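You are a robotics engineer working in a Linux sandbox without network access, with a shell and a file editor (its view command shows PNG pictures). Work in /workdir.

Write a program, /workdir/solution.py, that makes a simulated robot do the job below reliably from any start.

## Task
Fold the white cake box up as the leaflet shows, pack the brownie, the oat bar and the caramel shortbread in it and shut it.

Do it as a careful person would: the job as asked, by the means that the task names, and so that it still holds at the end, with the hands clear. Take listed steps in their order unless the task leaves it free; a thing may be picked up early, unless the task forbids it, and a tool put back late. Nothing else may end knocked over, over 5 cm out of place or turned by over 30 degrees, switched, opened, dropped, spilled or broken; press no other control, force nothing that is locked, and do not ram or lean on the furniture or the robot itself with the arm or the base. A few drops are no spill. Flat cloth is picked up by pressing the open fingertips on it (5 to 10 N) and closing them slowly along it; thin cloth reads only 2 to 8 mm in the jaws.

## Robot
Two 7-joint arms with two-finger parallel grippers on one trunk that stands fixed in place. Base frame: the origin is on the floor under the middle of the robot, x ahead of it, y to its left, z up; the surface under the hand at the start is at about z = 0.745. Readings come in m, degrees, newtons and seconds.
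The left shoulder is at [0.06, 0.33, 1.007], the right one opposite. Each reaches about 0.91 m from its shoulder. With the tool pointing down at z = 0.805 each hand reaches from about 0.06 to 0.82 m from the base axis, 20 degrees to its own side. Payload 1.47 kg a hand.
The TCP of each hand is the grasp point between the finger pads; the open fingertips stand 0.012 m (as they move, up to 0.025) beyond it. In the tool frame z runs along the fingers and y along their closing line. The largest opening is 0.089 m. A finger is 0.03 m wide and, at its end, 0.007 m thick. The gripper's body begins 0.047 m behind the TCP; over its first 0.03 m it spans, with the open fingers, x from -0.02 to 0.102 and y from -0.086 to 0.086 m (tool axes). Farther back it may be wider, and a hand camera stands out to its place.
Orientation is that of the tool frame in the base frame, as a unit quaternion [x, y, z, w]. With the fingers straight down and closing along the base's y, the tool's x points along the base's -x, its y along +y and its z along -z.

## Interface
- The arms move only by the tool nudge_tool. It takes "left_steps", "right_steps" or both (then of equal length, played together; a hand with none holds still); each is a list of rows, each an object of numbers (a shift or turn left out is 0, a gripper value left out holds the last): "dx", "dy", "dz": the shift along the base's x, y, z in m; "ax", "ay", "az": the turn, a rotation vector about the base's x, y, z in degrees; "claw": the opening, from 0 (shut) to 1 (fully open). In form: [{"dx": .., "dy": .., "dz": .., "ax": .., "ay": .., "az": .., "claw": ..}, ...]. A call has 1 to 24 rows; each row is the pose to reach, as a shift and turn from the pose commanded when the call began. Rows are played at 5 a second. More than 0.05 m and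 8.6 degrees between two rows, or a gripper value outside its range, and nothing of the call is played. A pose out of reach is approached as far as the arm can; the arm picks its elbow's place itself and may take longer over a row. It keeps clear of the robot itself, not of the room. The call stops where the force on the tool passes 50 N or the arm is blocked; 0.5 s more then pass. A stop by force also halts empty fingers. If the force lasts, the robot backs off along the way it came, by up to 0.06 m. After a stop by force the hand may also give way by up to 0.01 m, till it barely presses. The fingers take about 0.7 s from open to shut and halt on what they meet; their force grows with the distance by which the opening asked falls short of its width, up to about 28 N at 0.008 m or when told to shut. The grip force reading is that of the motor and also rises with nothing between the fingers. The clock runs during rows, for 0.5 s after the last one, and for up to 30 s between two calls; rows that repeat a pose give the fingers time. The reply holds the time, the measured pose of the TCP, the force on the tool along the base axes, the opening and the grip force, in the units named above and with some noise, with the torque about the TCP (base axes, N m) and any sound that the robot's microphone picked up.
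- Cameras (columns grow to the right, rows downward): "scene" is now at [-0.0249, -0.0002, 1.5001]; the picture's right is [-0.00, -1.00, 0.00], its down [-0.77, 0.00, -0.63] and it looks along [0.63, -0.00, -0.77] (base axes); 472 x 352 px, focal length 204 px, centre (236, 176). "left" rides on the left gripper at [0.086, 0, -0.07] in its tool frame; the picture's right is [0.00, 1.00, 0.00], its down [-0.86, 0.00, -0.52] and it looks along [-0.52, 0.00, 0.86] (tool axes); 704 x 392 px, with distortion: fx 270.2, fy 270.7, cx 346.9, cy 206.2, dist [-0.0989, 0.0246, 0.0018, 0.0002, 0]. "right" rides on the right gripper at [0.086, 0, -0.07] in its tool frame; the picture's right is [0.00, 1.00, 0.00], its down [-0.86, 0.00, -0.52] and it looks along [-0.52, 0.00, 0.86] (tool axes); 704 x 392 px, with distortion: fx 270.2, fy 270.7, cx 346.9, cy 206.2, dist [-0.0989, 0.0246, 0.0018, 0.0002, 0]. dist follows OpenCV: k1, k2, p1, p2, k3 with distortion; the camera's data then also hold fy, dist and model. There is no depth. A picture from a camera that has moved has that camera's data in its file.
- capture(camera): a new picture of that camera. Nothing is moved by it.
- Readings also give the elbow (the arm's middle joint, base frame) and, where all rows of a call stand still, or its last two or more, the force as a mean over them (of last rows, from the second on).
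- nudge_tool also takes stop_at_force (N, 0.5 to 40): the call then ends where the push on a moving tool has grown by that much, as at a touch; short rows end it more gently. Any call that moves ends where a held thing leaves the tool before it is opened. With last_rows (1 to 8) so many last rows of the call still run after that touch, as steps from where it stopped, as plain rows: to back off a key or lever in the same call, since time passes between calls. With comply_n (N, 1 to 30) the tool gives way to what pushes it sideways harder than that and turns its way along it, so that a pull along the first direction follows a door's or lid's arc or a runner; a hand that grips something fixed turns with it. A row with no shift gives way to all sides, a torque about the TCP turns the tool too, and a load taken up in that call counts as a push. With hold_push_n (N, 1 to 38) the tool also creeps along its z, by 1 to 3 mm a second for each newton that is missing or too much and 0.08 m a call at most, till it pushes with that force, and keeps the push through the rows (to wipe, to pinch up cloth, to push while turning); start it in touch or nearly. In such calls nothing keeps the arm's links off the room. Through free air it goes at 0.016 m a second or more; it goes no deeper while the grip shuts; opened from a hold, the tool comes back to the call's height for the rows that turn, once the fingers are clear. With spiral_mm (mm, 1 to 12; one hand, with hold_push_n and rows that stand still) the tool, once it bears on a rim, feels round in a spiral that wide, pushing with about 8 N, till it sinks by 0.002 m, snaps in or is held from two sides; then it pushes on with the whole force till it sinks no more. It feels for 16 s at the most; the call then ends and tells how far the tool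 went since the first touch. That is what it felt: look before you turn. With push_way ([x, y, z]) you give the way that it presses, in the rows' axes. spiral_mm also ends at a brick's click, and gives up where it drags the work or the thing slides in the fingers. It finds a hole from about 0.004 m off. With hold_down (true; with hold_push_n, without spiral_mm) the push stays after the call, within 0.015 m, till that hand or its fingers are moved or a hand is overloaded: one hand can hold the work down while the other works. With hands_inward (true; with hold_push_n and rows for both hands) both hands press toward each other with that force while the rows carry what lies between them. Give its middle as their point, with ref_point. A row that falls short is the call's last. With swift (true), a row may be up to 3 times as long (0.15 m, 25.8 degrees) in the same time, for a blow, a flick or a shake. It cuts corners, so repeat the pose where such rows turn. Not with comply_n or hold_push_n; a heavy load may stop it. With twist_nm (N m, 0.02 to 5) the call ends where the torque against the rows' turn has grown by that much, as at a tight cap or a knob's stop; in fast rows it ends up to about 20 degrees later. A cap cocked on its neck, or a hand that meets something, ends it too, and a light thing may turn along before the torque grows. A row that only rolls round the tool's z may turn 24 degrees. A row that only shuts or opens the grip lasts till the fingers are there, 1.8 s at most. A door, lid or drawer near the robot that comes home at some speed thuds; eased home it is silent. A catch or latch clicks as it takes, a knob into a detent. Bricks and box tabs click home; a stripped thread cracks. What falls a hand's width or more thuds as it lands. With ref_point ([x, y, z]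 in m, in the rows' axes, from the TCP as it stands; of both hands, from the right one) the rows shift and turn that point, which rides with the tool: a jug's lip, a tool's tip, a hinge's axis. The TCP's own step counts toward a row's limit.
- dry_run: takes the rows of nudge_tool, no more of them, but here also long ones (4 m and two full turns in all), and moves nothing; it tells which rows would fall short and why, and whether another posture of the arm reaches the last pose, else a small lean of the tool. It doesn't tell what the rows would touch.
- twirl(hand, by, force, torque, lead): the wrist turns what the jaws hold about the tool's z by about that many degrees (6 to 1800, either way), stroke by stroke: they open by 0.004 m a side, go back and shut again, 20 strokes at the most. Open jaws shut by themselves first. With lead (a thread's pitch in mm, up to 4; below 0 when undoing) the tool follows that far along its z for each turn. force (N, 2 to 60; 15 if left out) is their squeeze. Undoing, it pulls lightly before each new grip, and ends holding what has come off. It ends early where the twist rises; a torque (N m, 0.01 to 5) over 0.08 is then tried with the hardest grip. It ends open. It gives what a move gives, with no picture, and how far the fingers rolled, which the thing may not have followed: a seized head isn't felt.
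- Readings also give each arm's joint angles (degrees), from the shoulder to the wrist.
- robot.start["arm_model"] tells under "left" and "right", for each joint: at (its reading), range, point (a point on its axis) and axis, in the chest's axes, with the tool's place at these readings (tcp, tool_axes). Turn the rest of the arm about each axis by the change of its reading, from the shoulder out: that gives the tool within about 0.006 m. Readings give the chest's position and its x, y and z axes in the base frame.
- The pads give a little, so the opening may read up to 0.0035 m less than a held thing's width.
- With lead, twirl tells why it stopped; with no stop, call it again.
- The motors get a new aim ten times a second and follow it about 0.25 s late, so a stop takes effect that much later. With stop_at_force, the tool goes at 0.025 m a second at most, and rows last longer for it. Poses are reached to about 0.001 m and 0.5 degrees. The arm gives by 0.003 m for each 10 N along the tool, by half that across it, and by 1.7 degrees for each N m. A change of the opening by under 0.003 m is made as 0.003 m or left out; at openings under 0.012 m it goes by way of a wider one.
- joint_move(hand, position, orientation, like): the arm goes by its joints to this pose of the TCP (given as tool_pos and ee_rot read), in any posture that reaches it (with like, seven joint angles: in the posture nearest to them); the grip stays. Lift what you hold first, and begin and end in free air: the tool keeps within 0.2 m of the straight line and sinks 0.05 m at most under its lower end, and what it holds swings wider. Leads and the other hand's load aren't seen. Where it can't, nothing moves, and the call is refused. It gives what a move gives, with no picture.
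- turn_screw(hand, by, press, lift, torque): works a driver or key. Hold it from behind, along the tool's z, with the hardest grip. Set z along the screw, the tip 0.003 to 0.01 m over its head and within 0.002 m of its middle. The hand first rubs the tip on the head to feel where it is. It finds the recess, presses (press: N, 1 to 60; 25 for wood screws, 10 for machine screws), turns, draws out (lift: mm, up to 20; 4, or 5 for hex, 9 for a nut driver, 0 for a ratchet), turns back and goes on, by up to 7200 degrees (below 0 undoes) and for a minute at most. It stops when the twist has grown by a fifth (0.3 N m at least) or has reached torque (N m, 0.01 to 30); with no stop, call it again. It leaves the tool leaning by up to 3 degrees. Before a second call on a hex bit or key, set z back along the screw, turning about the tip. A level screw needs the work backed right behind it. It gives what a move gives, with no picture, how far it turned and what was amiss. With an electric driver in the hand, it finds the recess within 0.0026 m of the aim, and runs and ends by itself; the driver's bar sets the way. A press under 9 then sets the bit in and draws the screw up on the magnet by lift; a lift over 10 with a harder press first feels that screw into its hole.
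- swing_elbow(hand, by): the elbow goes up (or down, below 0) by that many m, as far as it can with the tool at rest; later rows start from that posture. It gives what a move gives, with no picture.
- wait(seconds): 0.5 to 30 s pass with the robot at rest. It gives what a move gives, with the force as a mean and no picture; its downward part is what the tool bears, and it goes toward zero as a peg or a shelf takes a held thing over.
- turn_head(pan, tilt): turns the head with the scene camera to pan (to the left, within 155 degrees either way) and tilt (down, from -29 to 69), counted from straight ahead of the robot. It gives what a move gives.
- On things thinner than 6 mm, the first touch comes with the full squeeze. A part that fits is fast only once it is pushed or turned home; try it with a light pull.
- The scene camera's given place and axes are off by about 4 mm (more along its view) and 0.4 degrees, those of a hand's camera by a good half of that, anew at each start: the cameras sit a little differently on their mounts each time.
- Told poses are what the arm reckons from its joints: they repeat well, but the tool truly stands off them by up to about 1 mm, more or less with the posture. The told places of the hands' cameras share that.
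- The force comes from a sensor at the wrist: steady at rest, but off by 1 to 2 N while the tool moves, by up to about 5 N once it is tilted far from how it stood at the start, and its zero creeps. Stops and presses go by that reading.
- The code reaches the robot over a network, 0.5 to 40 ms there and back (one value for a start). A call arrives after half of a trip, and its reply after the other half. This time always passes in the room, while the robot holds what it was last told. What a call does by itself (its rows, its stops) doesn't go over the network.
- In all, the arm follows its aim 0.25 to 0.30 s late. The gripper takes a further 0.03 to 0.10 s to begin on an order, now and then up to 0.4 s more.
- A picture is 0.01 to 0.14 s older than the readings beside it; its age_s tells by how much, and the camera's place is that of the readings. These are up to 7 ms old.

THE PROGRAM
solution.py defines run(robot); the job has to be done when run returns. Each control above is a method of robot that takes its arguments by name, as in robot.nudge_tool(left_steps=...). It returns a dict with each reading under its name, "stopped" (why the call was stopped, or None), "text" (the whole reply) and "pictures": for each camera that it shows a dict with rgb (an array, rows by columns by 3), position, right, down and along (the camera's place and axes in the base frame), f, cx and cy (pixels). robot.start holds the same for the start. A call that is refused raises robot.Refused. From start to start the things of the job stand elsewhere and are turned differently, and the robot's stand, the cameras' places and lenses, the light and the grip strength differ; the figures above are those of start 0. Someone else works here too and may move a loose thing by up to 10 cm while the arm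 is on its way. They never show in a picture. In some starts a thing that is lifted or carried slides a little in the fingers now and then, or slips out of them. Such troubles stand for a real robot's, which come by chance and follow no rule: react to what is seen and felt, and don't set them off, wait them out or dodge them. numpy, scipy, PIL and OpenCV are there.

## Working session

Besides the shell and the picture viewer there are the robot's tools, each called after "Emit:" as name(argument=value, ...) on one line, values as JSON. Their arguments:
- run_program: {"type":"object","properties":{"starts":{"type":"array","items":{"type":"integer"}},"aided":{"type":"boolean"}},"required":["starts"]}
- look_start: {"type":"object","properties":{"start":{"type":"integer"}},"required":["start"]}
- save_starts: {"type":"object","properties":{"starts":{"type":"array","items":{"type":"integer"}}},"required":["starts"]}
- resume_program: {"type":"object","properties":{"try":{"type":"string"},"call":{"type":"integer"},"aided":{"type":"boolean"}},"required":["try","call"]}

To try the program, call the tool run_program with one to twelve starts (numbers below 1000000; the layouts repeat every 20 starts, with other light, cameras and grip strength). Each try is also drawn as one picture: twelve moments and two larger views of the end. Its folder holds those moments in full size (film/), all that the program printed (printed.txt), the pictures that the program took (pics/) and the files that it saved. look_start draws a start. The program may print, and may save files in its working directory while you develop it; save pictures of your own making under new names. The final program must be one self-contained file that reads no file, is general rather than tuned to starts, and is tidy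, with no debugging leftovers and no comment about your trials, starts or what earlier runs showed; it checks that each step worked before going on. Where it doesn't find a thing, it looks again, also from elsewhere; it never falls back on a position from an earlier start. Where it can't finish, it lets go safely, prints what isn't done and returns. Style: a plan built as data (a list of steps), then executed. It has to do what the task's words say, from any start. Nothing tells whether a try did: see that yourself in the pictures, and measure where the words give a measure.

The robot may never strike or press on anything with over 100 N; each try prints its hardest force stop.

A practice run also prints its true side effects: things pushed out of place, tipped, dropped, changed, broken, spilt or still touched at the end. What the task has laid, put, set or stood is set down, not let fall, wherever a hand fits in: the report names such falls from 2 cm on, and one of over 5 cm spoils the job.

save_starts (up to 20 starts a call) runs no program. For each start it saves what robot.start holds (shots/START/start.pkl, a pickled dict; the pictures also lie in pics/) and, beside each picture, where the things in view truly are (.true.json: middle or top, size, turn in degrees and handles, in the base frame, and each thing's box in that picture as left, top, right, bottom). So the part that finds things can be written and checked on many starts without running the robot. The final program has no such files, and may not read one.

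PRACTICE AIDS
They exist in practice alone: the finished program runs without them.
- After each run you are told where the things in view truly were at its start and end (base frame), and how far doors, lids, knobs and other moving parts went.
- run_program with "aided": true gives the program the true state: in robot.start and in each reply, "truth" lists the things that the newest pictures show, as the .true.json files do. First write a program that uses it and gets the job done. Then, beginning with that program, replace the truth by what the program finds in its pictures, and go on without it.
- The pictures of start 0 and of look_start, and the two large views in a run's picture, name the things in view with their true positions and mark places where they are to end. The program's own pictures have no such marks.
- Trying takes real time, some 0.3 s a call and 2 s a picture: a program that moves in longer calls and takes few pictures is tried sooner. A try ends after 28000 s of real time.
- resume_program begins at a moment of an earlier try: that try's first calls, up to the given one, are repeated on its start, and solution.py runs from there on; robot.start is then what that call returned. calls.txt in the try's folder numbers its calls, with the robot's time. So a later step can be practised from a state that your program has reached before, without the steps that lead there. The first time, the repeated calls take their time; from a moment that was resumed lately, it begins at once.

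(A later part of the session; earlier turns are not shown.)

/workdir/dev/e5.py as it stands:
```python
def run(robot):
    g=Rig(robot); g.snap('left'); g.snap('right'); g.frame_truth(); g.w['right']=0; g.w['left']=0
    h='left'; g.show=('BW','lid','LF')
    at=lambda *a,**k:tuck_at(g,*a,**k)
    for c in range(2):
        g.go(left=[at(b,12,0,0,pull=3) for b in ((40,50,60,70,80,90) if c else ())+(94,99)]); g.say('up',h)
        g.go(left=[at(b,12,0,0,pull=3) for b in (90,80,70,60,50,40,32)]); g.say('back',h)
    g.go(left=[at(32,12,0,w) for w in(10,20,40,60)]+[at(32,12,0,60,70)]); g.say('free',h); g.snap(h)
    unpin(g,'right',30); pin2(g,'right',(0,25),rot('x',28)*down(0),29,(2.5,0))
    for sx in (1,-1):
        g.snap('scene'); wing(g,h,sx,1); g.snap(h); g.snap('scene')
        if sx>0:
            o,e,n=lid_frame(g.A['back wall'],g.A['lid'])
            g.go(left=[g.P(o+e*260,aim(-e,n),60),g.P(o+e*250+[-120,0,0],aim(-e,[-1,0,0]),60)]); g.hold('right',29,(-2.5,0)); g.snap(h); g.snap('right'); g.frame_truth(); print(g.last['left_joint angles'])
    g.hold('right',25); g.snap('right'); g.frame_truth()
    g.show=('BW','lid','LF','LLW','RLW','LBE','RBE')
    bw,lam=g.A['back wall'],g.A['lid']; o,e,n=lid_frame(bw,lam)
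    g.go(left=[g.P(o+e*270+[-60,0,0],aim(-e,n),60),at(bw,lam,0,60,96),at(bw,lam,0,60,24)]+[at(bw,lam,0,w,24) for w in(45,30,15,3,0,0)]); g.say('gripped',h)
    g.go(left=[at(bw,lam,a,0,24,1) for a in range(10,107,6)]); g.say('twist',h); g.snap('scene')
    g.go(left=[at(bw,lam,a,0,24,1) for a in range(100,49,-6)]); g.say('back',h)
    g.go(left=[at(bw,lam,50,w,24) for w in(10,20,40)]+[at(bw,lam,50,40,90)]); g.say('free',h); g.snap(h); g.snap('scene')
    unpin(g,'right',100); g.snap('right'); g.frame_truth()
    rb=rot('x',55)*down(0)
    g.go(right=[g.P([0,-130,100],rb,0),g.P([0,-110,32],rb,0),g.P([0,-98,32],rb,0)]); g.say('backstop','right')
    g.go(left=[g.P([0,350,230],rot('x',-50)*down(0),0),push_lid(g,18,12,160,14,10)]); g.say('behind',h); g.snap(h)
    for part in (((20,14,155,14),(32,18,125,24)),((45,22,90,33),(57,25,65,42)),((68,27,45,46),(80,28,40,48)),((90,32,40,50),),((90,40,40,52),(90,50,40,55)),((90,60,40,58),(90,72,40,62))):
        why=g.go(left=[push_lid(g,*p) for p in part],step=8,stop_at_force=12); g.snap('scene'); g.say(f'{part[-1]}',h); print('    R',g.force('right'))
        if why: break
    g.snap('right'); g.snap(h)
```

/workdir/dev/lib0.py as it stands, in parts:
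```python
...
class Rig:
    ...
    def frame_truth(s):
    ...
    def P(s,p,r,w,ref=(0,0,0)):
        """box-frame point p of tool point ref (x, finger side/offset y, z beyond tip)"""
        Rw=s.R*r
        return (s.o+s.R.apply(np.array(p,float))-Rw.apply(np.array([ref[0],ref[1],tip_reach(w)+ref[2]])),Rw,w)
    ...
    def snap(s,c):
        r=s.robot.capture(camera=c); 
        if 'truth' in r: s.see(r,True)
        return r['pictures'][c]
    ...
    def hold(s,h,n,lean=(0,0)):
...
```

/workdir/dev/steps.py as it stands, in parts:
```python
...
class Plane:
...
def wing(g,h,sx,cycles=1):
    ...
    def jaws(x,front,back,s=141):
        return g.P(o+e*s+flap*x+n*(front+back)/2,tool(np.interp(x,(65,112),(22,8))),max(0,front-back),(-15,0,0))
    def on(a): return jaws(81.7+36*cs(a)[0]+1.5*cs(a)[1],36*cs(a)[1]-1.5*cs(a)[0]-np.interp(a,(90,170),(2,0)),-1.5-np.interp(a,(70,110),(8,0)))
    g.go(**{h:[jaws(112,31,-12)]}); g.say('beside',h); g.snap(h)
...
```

Emit:
resume_program(try="038_start2", call=194, aided=true)

```text
start 2: the program crashed; ended at 450 s after 28 calls; force stops 0; side effects: cake box is still touched; picture: runs/047_start2/film.png
truly, at the start (base frame, m): white cake box middle [0.518, 0.152, 0.746], turned -1.0 degrees; brownie middle [0.614, -0.191, 0.765], turned 131.0 degrees; white cake box inside top [0.518, 0.153, 0.748], turned -1.0 degrees; oat bar middle [0.542, -0.245, 0.764], turned 124.0 degrees; caramel shortbread middle [0.469, -0.298, 0.764], turned 129.0 degrees; white cake box left side middle [0.406, 0.154, 0.746], turned to 0.0 degrees (shut 90.0, open 0.0); white cake box left front ear middle [0.403, 0.036, 0.746], turned to -0.0 degrees (shut 90.0, open 0.0); white cake box front wall middle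 [0.515, 0.034, 0.746], turned to -0.0 degrees (shut 90.0, open 0.0); white cake box wall top middle [0.515, 0.005, 0.746], turned to -0.0 degrees (shut 90.0, open 0.0); white cake box inner wall middle [0.514, -0.023, 0.746], turned to 0.0 degrees (shut 90.0, open 0.0); white cake box left back ear middle [0.408, 0.271, 0.746], turned to 0.0 degrees (shut 90.0, open 0.0); white cake box back wall middle [0.52, 0.269, 0.746], turned to -0.0 degrees (shut 90.0, open 0.0); white cake box right side middle [0.63, 0.149, 0.746], turned to 0.0 degrees (shut 90.0, open 0.0); serving slate middle [0.542, -0.245, 0.749], turned 127.0 degrees; white cake box right front ear middle [0.627, 0.032, 0.746], turned to -0.0 degrees (shut 90.0, open 0.0); white cake box right back ear middle [0.632, 0.266, 0.746], turned to 0.0 degrees (shut 90.0, open 0.0)
truly, at the end (base frame, m): white cake box middle [0.507, 0.158, 0.746], turned 4.0 degrees; brownie middle [0.614, -0.191, 0.765], turned 131.0 degrees; white cake box inside top [0.507, 0.159, 0.748], turned 4.0 degrees; oat bar middle [0.542, -0.245, 0.764], turned 124.0 degrees; caramel shortbread middle [0.469, -0.298, 0.764], turned 129.0 degrees; white cake box right side middle [0.594, 0.164, 0.772], turned to 88.6 degrees (shut 90.0, open 0.0); white cake box left side middle [0.42, 0.152, 0.772], turned to 90.1 degrees (shut 90.0, open 0.0); white cake box right back ear middle [0.559, 0.251, 0.773], turned to 88.2 degrees (shut 90.0, open 0.0); white cake box left back ear middle [0.443, 0.242, 0.772], turned to 88.3 degrees (shut 90.0, open 0.0); white cake box inner wall middle [0.513, 0.073, 0.774], turned to 100.9 degrees (shut 90.0, open 0.0); white cake box back wall middle [0.499, 0.271, 0.759], turned to 29.4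 degrees (shut 90.0, open 0.0); white cake box front wall middle [0.513, 0.066, 0.772], turned to 89.6 degrees (shut 90.0, open 0.0); white cake box wall top middle [0.513, 0.069, 0.798], turned to 78.1 degrees (shut 90.0, open 0.0); white cake box lid flap middle [0.487, 0.436, 0.903], turned to -0.9 degrees (shut 90.0, open 0.0); white cake box right lid wing middle [0.576, 0.352, 0.847], turned to 89.0 degrees (shut 90.0, open 0.0); white cake box lid middle [0.493, 0.357, 0.83], turned to 13.3 degrees (shut 90.0, open 0.0)
truly, parts that move: white cake box left side turns from 90 (shut) to 0 (open) degrees: 0 at the start, 0 to 90.2 on the way, 90.1 at the end; white cake box left front ear turns from 90 (shut) to 0 (open) degrees: -0 at the start, -0 to -0 on the way, -0 at the end; white cake box front wall turns from 90 (shut) to 0 (open) degrees: -0 at the start, -0 to 89.6 on the way, 89.6 at the end; white cake box wall top turns from 90 (shut) to 0 (open) degrees: -0 at the start, -0 to 78.2 on the way, 78.1 at the end; white cake box inner wall turns from 90 (shut) to 0 (open) degrees: 0 at the start, 0 to 100.9 on the way, 100.9 at the end; white cake box left back ear turns from 90 (shut) to 0 (open) degrees: 0 at the start, 0 to 89.4 on the way, 88.3 at the end; white cake box back wall turns from 90 (shut) to 0 (open) degrees: -0 at the start, -0 to 86.9 on the way, 29.4 at the end; white cake box right side turns from 90 (shut) to 0 (open) degrees: 0 at the start, 0 to 88.7 on the way, 88.6 at the end
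 1.1 -2.1] w 3.2 BW=87 lid=27 LF=-2 | [-1  0  1] 0 t0 
back tip [ -0.4 280.  167.3] err [-0.5  2.2  0.6] F [-0.4  2.8  2.6] w 3.2 BW=24 lid=21 LF=-1 | [-1  0  1] 0 t0 
up tip [ -0.1  12.3 237.2] err [ 0.1 -0.2 -0.2] F [ 2.4  0.9 -1. ] w 3.2 BW=86 lid=29 LF=-2 | [-1  0  1] 0 t0 
back tip [ -0.8 279.9 167.5] err [-0.8  2.1  0.9] F [-0.7  3.   3.1] w 3.2 BW=25 lid=21 LF=-1 | [-1  0  1] 0 t0 
free tip [ -1.  309.3 197.4] err [-0.8 -1.1 -0.7] F [-0.2  0.4  0.4] w 60.3 BW=28 lid=13 LF=-1 | [-1  0  1] 0 t0 
 hold 1 tip [ 3.9 28.6  3.9] err [ 3.5  2.8 -2.5] F [-1.7  1.2 28.2] w 0.0 BW=28 lid=12 LF=-1 | [-1  1  1] 0 t0 
frame [509.8 155.4 745. ] -0.16
gripped tip [117.2 240.  111.9] err [-0.3  0.9  0.3] F [1.  1.6 1.7] w 3.2 BW=28 LF=-1 | [0 0 1] 0 t0 
twist tip [ 60.1 220.5 133.8] err [-0.6 -0.1  0.1] F [1.9 0.7 1.4] w 3.2 BW=27 lid=14 LF=-1 RLW=126 | [0 0 1] 0 t0 
off tip [131.1 274.4 141.3] err [-0.4  0.2  0.1] F [-0.1 -0.   0.6] w 42.0 BW=28 lid=12 LF=-1 RLW=63 | [0 0 1] 0 t0 
beside tip [125.4 236.2 121.8] err [-1.2 -0.6 -0.3] F [-0.2  0.3  0.6] w 42.0 BW=28 lid=12 LF=-1 RLW=63 | [0 0 1] 0 t0 
  NOTE ['stopped in row 9 (left hand): the held thing left the tool; the commanded pose is now the measured one']
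130 tip [ 73.9 232.5 123.1] err [0.3 0.7 0.4] F [1.4 1.6 1.8] w 29.3 BW=26 lid=16 LF=-1 RLW=105 | [-3  2  1] 3 t0 
pinch tip [ 61.8 240.7 115. ] err [1.9 1.7 1.5] F [4.8 3.3 2.4] w 5.5 BW=28 lid=15 LF=-1 RLW=172 | [-4  3  1] 4 t0 
  NOTE ['left hand out of reach, approached as far as the arm can: row 5 (row 5: the arm is stretched; short by 0.012 m and 0.0 degrees)']
Traceback (most recent call last):
  File "solution.py", line 260, in run
    g.snap('scene'); wing(g,h,sx,1); g.snap(h); g.snap('scene')
                     ~~~~^^^^^^^^^^
  File "solution.py", line 243, in wing
    g.go(**{h:[jaws(112,31,-12),jaws(112,31,-12,250)]}); g.say('free',h)
    ~~~~^^^^^^^^^^^^^^^^^^^^^^^^^^^^^^^^^^^^^^^^^^^^^^^
  File "solution.py", line 74, in go
    if any('short' in l or 'reach' in l for l in extra): raise RuntimeError(extra)
                                                         ^^^^^^^^^^^^^^^^^^^^^^^^^
RuntimeError: ['left hand out of reach, approached as far as the arm can: row 5 (row 5: the arm is stretched; short by 0.012 m and 0.0 degrees)']
```

```bash
cd /workdir && cut -c1-200 runs/047_start2/printed.txt | head -32
```

```text
frame [510.6 154.2 745. ] -0.17
up tip [  0.4  12.6 238.2] err [0.5 0.2 0.8] F [ 2.8  1.1 -2.1] w 3.2 BW=87 lid=27 LF=-2 | [-1  0  1] 0 t0 
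back tip [ -0.4 280.  167.3] err [-0.5  2.2  0.6] F [-0.4  2.8  2.6] w 3.2 BW=24 lid=21 LF=-1 | [-1  0  1] 0 t0 
up tip [ -0.1  12.3 237.2] err [ 0.1 -0.2 -0.2] F [ 2.4  0.9 -1. ] w 3.2 BW=86 lid=29 LF=-2 | [-1  0  1] 0 t0 
back tip [ -0.8 279.9 167.5] err [-0.8  2.1  0.9] F [-0.7  3.   3.1] w 3.2 BW=25 lid=21 LF=-1 | [-1  0  1] 0 t0 
free tip [ -1.  309.3 197.4] err [-0.8 -1.1 -0.7] F [-0.2  0.4  0.4] w 60.3 BW=28 lid=13 LF=-1 | [-1  0  1] 0 t0 
 hold 1 tip [ 3.9 28.6  3.9] err [ 3.5  2.8 -2.5] F [-1.7  1.2 28.2] w 0.0 BW=28 lid=12 LF=-1 | [-1  1  1] 0 t0 
frame [509.8 155.4 745. ] -0.16
gripped tip [117.2 240.  111.9] err [-0.3  0.9  0.3] F [1.  1.6 1.7] w 3.2 BW=28 LF=-1 | [0 0 1] 0 t0 
twist tip [ 60.1 220.5 133.8] err [-0.6 -0.1  0.1] F [1.9 0.7 1.4] w 3.2 BW=27 lid=14 LF=-1 RLW=126 | [0 0 1] 0 t0 
off tip [131.1 274.4 141.3] err [-0.4  0.2  0.1] F [-0.1 -0.   0.6] w 42.0 BW=28 lid=12 LF=-1 RLW=63 | [0 0 1] 0 t0 
beside tip [125.4 236.2 121.8] err [-1.2 -0.6 -0.3] F [-0.2  0.3  0.6] w 42.0 BW=28 lid=12 LF=-1 RLW=63 | [0 0 1] 0 t0 
  NOTE ['stopped in row 9 (left hand): the held thing left the tool; the commanded pose is now the measured one']
130 tip [ 73.9 232.5 123.1] err [0.3 0.7 0.4] F [1.4 1.6 1.8] w 29.3 BW=26 lid=16 LF=-1 RLW=105 | [-3  2  1] 3 t0 
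pinch tip [ 61.8 240.7 115. ] err [1.9 1.7 1.5] F [4.8 3.3 2.4] w 5.5 BW=28 lid=15 LF=-1 RLW=172 | [-4  3  1] 4 t0 
  NOTE ['left hand out of reach, approached as far as the arm can: row 5 (row 5: the arm is stretched; short by 0.012 m and 0.0 degrees)']
Traceback (most recent call last):
  File "solution.py", line 260, in run
    g.snap('scene'); wing(g,h,sx,1); g.snap(h); g.snap('scene')
                     ~~~~^^^^^^^^^^
  File "solution.py", line 243, in wing
    g.go(**{h:[jaws(112,31,-12),jaws(112,31,-12,250)]}); g.say('free',h)
    ~~~~^^^^^^^^^^^^^^^^^^^^^^^^^^^^^^^^^^^^^^^^^^^^^^^
  File "solution.py", line 74, in go
    if any('short' in l or 'reach' in l for l in extra): raise RuntimeError(extra)
                                                         ^^^^^^^^^^^^^^^^^^^^^^^^^
RuntimeError: ['left hand out of reach, approached as far as the arm can: row 5 (row 5: the arm is stretched; short by 0.012 m and 0.0 degrees)']
```

```bash
cd /workdir && grep -n "" runs/047_start2/calls.txt | tail -22 | cut -d: -f2 | tr '\n' ';' && python3 - <<'EOF'
s=open('/workdir/dev/steps.py').read()
s=s.replace("-1.5-np.interp(a,(70,110),(8,0)))","-1.5-np.interp(a,(105,128),(12,0)))").replace("jaws(112,31,-12)","jaws(112,29,-14)")
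s=s.replace("jaws(112,31,-12,250)]}","g.P(o+e*190+flap*120,tool(0),43),g.P(o+e*245+flap*100,tool(-5),43)]}")
open('/workdir/dev/steps.py','w').write(s)
s=open('/workdir/dev/e5.py').read()
i=s.index("    for c in range(2):"); j=s.index("    for sx in (1,-1):")
s=s[:i]+"    g.w['left']=60; g.hold('right',29,(3.5,0)); g.snap('right'); g.frame_truth()\n"+s[j:]
s=s.replace("(-2.5,0)","(-3.5,0)")
open('/workdir/dev/e5.py','w').write(s)
EOF
cat dev/lib0.py dev/steps.py dev/e5.py > solution.py
```

```text
201 410.8 s nudge_tool;202 410.8 s capture;203 412.3 s nudge_tool;204 414.0 s nudge_tool;205 415.6 s nudge_tool;206 417.3 s nudge_tool;207 418.8 s nudge_tool;208 418.8 s capture;209 418.8 s capture;210 421.4 s nudge_tool;211 428.7 s nudge_tool;212 432.5 s nudge_tool;213 438.5 s nudge_tool;214 438.5 s capture;215 438.5 s capture;216 439.6 s nudge_tool;217 439.6 s capture;218 442.6 s nudge_tool;219 443.4 s nudge_tool;220 446.1 s nudge_tool;221 448.6 s nudge_tool;222 450.3 s nudge_tool;
```

Emit:
resume_program(try="047_start2", call=209, aided=true)

```text
start 2: the program ran to its end; ended at 550 s after 73 calls; force stops 0; side effects: cake box front is still touched; cake box lid is still touched; picture: runs/048_start2/film.png
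truly, at the start (base frame, m): white cake box middle [0.518, 0.152, 0.746], turned -1.0 degrees; brownie middle [0.614, -0.191, 0.765], turned 131.0 degrees; white cake box inside top [0.518, 0.153, 0.748], turned -1.0 degrees; oat bar middle [0.542, -0.245, 0.764], turned 124.0 degrees; caramel shortbread middle [0.469, -0.298, 0.764], turned 129.0 degrees; white cake box left side middle [0.406, 0.154, 0.746], turned to 0.0 degrees (shut 90.0, open 0.0); white cake box left front ear middle [0.403, 0.036, 0.746], turned to -0.0 degrees (shut 90.0, open 0.0); white cake box front wall middle [0.515, 0.034, 0.746], turned to -0.0 degrees (shut 90.0, open 0.0); white cake box wall top middle [0.515, 0.005, 0.746], turned to -0.0 degrees (shut 90.0, open 0.0); white cake box inner wall middle [0.514, -0.023, 0.746], turned to 0.0 degrees (shut 90.0, open 0.0); white cake box left back ear middle [0.408, 0.271, 0.746], turned to 0.0 degrees (shut 90.0, open 0.0); white cake box back wall middle [0.52, 0.269, 0.746], turned to -0.0 degrees (shut 90.0, open 0.0); white cake box right side middle [0.63, 0.149, 0.746], turned to 0.0 degrees (shut 90.0, open 0.0); serving slate middle [0.542, -0.245, 0.749], turned 127.0 degrees; white cake box right front ear middle [0.627, 0.032, 0.746], turned to -0.0 degrees (shut 90.0, open 0.0); white cake box right back ear middle [0.632, 0.266, 0.746], turned to 0.0 degrees (shut 90.0, open 0.0)
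truly, at the end (base frame, m): white cake box middle [0.505, 0.151, 0.746], turned 0.0 degrees; brownie middle [0.614, -0.191, 0.765], turned 131.0 degrees; caramel shortbread middle [0.469, -0.298, 0.764], turned 129.0 degrees; white cake box wall top middle [0.505, 0.062, 0.798], turned to 77.9 degrees (shut 90.0, open 0.0); white cake box front wall middle [0.505, 0.059, 0.772], turned to 89.6 degrees (shut 90.0, open 0.0); white cake box inner wall middle [0.505, 0.066, 0.774], turned to 101.1 degrees (shut 90.0, open 0.0); white cake box lid flap middle [0.505, 0.06, 0.843], turned to 48.2 degrees (shut 90.0, open 0.0); white cake box back wall middle [0.506, 0.242, 0.772], turned to 90.5 degrees (shut 90.0, open 0.0); white cake box lid middle [0.505, 0.16, 0.825], turned to 70.7 degrees (shut 90.0, open 0.0); white cake box right front ear middle [0.563, 0.062, 0.773], turned to 89.6 degrees (shut 90.0, open 0.0); white cake box right back ear middle [0.564, 0.239, 0.773], turned to 90.1 degrees (shut 90.0, open 0.0); white cake box left back ear middle [0.448, 0.239, 0.772], turned to 90.1 degrees (shut 90.0, open 0.0); white cake box right lid wing middle [0.587, 0.15, 0.808], turned to 90.1 degrees (shut 90.0, open 0.0); white cake box left lid wing middle [0.423, 0.151, 0.808], turned to 90.2 degrees (shut 90.0, open 0.0); white cake box right side middle [0.593, 0.15, 0.772], turned to 88.6 degrees (shut 90.0, open 0.0); white cake box left side middle [0.419, 0.151, 0.772], turned to 90.0 degrees (shut 90.0, open 0.0)
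truly, parts that move: white cake box left side turns from 90 (shut) to 0 (open) degrees: 0 at the start, 0 to 90.2 on the way, 90 at the end; white cake box left front ear turns from 90 (shut) to 0 (open) degrees: -0 at the start, -0 to 89.6 on the way, 89.6 at the end; white cake box front wall turns from 90 (shut) to 0 (open) degrees: -0 at the start, -0 to 89.6 on the way, 89.6 at the end; white cake box wall top turns from 90 (shut) to 0 (open) degrees: -0 at the start, -0 to 78.2 on the way, 77.9 at the end; white cake box inner wall turns from 90 (shut) to 0 (open) degrees: 0 at the start, 0 to 101.1 on the way, 101.1 at the end; white cake box left back ear turns from 90 (shut) to 0 (open) degrees: 0 at the start, 0 to 90.1 on the way, 90.1 at the end; white cake box back wall turns from 90 (shut) to 0 (open) degrees: -0 at the start, -0 to 90.5 on the way, 90.5 at the end; white cake box right side turns from 90 (shut) to 0 (open) degrees: 0 at the start, 0 to 88.7 on the way, 88.6 at the end
0.5  1.2 -0.7] F [0.  0.5 0.9] w 42.3 BW=27 LLW=63 lid=12 LF=-1 | [0 0 1] 0 t0 
beside tip [-126.2  240.7  117.8] err [0.6 0.3 0.1] F [-0.1  0.6  0.8] w 42.3 BW=27 LLW=63 lid=12 LF=-1 | [0 0 1] 0 t0 
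130 tip [-74.9 234.4 119.6] err [-1.2  0.2 -0.3] F [-4.7  1.   1.1] w 29.3 BW=26 LLW=128 lid=13 LF=-1 | [0 0 1] 0 t0 
pinch tip [-60.5 241.9 110.9] err [-0.7  0.8  0.3] F [-5.1  1.6  2. ] w 7.5 BW=27 LLW=172 lid=11 LF=-0 | [0 0 1] 0 t0 
free tip [-99.9 329.4 177.6] err [ 0.   1.4 -0.9] F [-0.2  0.4  0.6] w 44.4 BW=26 LLW=90 lid=11 | [0 0 1] 0 t0 
 hold 2 tip [ 4.6 26.9  3.7] err [-0.3  0.   0.1] F [-0.1 -1.2 26.2] w 0.0 BW=26 LLW=90 lid=11 | [-1  0  1] 0 t0 
frame [509.4 155.8 745. ] -0.17
gripped tip [ -0.2 297.1 142.2] err [-0.1  1.7 -0.6] F [-0.8  1.7  1.6] w 3.2 BW=26 LBE=88 LLW=90 lid=11 RBE=88 | [0 0 1] 0 t0 
twist tip [ -0.2 258.9 142.8] err [-0.3  0.5 -0.4] F [-2.1 -0.   0. ] w 4.9 BW=21 LBE=88 LLW=90 lid=16 LF=99 RBE=88 | [0 0 1] 0 t0 
back tip [ -0.1 278.2 152.5] err [-0.   0.6 -0.3] F [ 0.9 -1.4 -0.7] w 3.2 BW=25 LBE=88 LLW=90 lid=12 LF=51 RBE=88 | [0 0 1] 0 t0 
free tip [ -0.4 282.1 217.3] err [-0.4  0.9 -0.9] F [-0.2  0.3  0.2] w 40.0 BW=25 LBE=88 LLW=90 lid=11 LF=49 RBE=88 | [0 0 1] 0 t0 
frame [505.4 153.4 745. ] -0.32
backstop tip [ -0.2 -97.7  31.7] err [-0.2  0.3 -0.3] F [-0.5 -0.3  0.4] w 0.0 LLW=90 lid=11 LF=48 RLW=90 | [0 0 1] 0 t0 
behind tip [ -0.4 287.   80.3] err [-0.4  0.9 -0.2] F [-0.2  0.5  0.7] w 0.0 LLW=90 lid=11 LF=48 RLW=90 | [0 0 1] 0 t0 
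(32, 18, 125, 24) tip [ -0.4 220.3 116.8] err [-0.3  1.2 -0.2] F [-0.2  0.9  0.5] w 0.0 BW=36 LBE=88 LLW=90 lid=13 LF=48 RLW=90 | [0 0 1] 0 t0 
    R [-0.8  0.1  0.4]
(57, 25, 65, 42) tip [ -0.2 135.7 103.9] err [-0.2  1.2  0.6] F [-0.   1.3  0.5] w 0.0 BW=58 LBE=88 LLW=90 lid=20 LF=48 RBE=88 RLW=90 | [ 1 -2  2] 0 t0 
    R [-0.7 -0.5  0.2]
(80, 28, 40, 48) tip [-0.6 95.9 86.2] err [-0.5  1.3  0.6] F [0.3 1.8 0.9] w 0.0 BW=80 LBE=89 LLW=90 lid=22 LF=48 RBE=89 RLW=90 | [ 0 -2  1] 0 t0 
    R [-0.8 -1.  -0.2]
(90, 32, 40, 50) tip [-0.2 78.3 82.6] err [-0.1  1.3 -0.2] F [0.2 2.1 0.6] w 0.0 BW=90 LBE=90 LLW=90 lid=24 RBE=90 RLW=90 | [ 0 -2  2] 0 t0 
    R [-0.7 -1.5 -0.1]
(90, 50, 40, 55) tip [ 0.9 69.3 76.4] err [0.9 1.7 1. ] F [-0.6  2.5  3.4] w 0.0 BW=90 LBE=90 LLW=90 lid=42 RBE=90 RLW=90 | [ 0 -2  1] 0 t0 
    R [-0.6 -1.6 -0.2]
(90, 72, 40, 62) tip [ 0.8 60.8 63.5] err [0.8 0.7 0.5] F [0.4 2.9 4. ] w 0.0 BW=90 LBE=90 LLW=90 lid=71 LF=48 RBE=90 RLW=90 | [ 0 -2  1] 0 t0 
    R [-0.7 -2.2  0. ]
```

```bash
cd /workdir && cut -c1-200 runs/048_start2/printed.txt | head -32
```

```text
frame [509.8 155.4 745. ] -0.16
 hold 1 tip [ 4.7 27.2  3.8] err [0.1 0.1 0. ] F [-4.  -1.4 29.9] w 0.0 BW=28 lid=12 LF=-1 | [0 0 1] 0 t0 
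frame [509.8 155.4 745. ] -0.16
gripped tip [118.4 241.1 112.7] err [0.6 2.1 1.1] F [1.2 1.6 1.3] w 2.9 BW=28 LF=-1 | [0 0 1] 0 t0 
twist tip [ 61.2 221.3 134.4] err [0.5 0.9 0.5] F [2.4 0.6 0.6] w 3.2 BW=26 lid=15 LF=-1 RLW=125 | [0 1 1] 0 t0 
off tip [132.4 276.2 141.7] err [0.7 1.8 0.3] F [-0.1  0.5  0.9] w 44.4 BW=27 lid=13 LF=-1 RLW=62 | [0 1 1] 0 t0 
beside tip [127.6 238.8 120.7] err [ 0.6  0.6 -0.1] F [-0.1  0.3  0.8] w 44.4 BW=27 lid=13 LF=-1 RLW=62 | [0 1 1] 0 t0 
130 tip [ 75.5 232.9 122.3] err [ 1.8  1.  -0.3] F [4.4 0.6 0.4] w 29.6 BW=27 lid=13 LF=-1 RLW=127 | [0 1 1] 0 t0 
pinch tip [ 61.3 240.2 114.1] err [1.5 1.3 0.6] F [3.6 1.5 1.7] w 7.5 BW=29 lid=11 LF=-1 RLW=172 | [0 1 1] 0 t0 
free tip [100.2 323.6 182.8] err [ 0.3 -0.7 -0.5] F [-0.1 -0.3  0.5] w 44.7 BW=27 lid=12 LF=-1 RLW=90 | [0 1 1] 0 t0 
 hold 3 tip [ 4.8 27.7  3.7] err [-0.1  0.4 -0.1] F [ 3.1  1.  29.3] w 0.0 BW=27 lid=12 LF=-1 | [0 1 1] 0 t0 
frame [509.8 156.  745. ] 0.0
[-115.8, 86.1, 99.7, 113.5, -31.2, 95.7, -175.2]
gripped tip [-117.4  242.3  108.4] err [ 0.2  1.1 -0.3] F [-1.   1.3  1.6] w 3.2 BW=27 lid=12 LF=-1 | [0 0 1] 0 t0 
twist tip [-62.  222.9 131.1] err [-1.2 -0.1 -0.3] F [-6.1  1.   1.1] w 3.2 BW=26 LLW=126 lid=14 LF=-1 | [0 0 1] 0 t0 
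off tip [-131.1  278.3  136.9] err [ 0.5  1.2 -0.7] F [0.  0.5 0.9] w 42.3 BW=27 LLW=63 lid=12 LF=-1 | [0 0 1] 0 t0 
beside tip [-126.2  240.7  117.8] err [0.6 0.3 0.1] F [-0.1  0.6  0.8] w 42.3 BW=27 LLW=63 lid=12 LF=-1 | [0 0 1] 0 t0 
130 tip [-74.9 234.4 119.6] err [-1.2  0.2 -0.3] F [-4.7  1.   1.1] w 29.3 BW=26 LLW=128 lid=13 LF=-1 | [0 0 1] 0 t0 
pinch tip [-60.5 241.9 110.9] err [-0.7  0.8  0.3] F [-5.1  1.6  2. ] w 7.5 BW=27 LLW=172 lid=11 LF=-0 | [0 0 1] 0 t0 
free tip [-99.9 329.4 177.6] err [ 0.   1.4 -0.9] F [-0.2  0.4  0.6] w 44.4 BW=26 LLW=90 lid=11 | [0 0 1] 0 t0 
 hold 2 tip [ 4.6 26.9  3.7] err [-0.3  0.   0.1] F [-0.1 -1.2 26.2] w 0.0 BW=26 LLW=90 lid=11 | [-1  0  1] 0 t0 
frame [509.4 155.8 745. ] -0.17
gripped tip [ -0.2 297.1 142.2] err [-0.1  1.7 -0.6] F [-0.8  1.7  1.6] w 3.2 BW=26 LBE=88 LLW=90 lid=11 RBE=88 | [0 0 1] 0 t0 
twist tip [ -0.2 258.9 142.8] err [-0.3  0.5 -0.4] F [-2.1 -0.   0. ] w 4.9 BW=21 LBE=88 LLW=90 lid=16 LF=99 RBE=88 | [0 0 1] 0 t0 
back tip [ -0.1 278.2 152.5] err [-0.   0.6 -0.3] F [ 0.9 -1.4 -0.7] w 3.2 BW=25 LBE=88 LLW=90 lid=12 LF=51 RBE=88 | [0 0 1] 0 t0 
free tip [ -0.4 282.1 217.3] err [-0.4  0.9 -0.9] F [-0.2  0.3  0.2] w 40.0 BW=25 LBE=88 LLW=90 lid=11 LF=49 RBE=88 | [0 0 1] 0 t0 
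frame [505.4 153.4 745. ] -0.32
backstop tip [ -0.2 -97.7  31.7] err [-0.2  0.3 -0.3] F [-0.5 -0.3  0.4] w 0.0 LLW=90 lid=11 LF=48 RLW=90 | [0 0 1] 0 t0 
behind tip [ -0.4 287.   80.3] err [-0.4  0.9 -0.2] F [-0.2  0.5  0.7] w 0.0 LLW=90 lid=11 LF=48 RLW=90 | [0 0 1] 0 t0 
(32, 18, 125, 24) tip [ -0.4 220.3 116.8] err [-0.3  1.2 -0.2] F [-0.2  0.9  0.5] w 0.0 BW=36 LBE=88 LLW=90 lid=13 LF=48 RLW=90 | [0 0 1] 0 t0 
    R [-0.8  0.1  0.4]
(57, 25, 65, 42) tip [ -0.2 135.7 103.9] err [-0.2  1.2  0.6] F [-0.   1.3  0.5] w 0.0 BW=58 LBE=88 LLW=90 lid=20 LF=48 RBE=88 RLW=90 | [ 1 -2  2] 0 t0 
```

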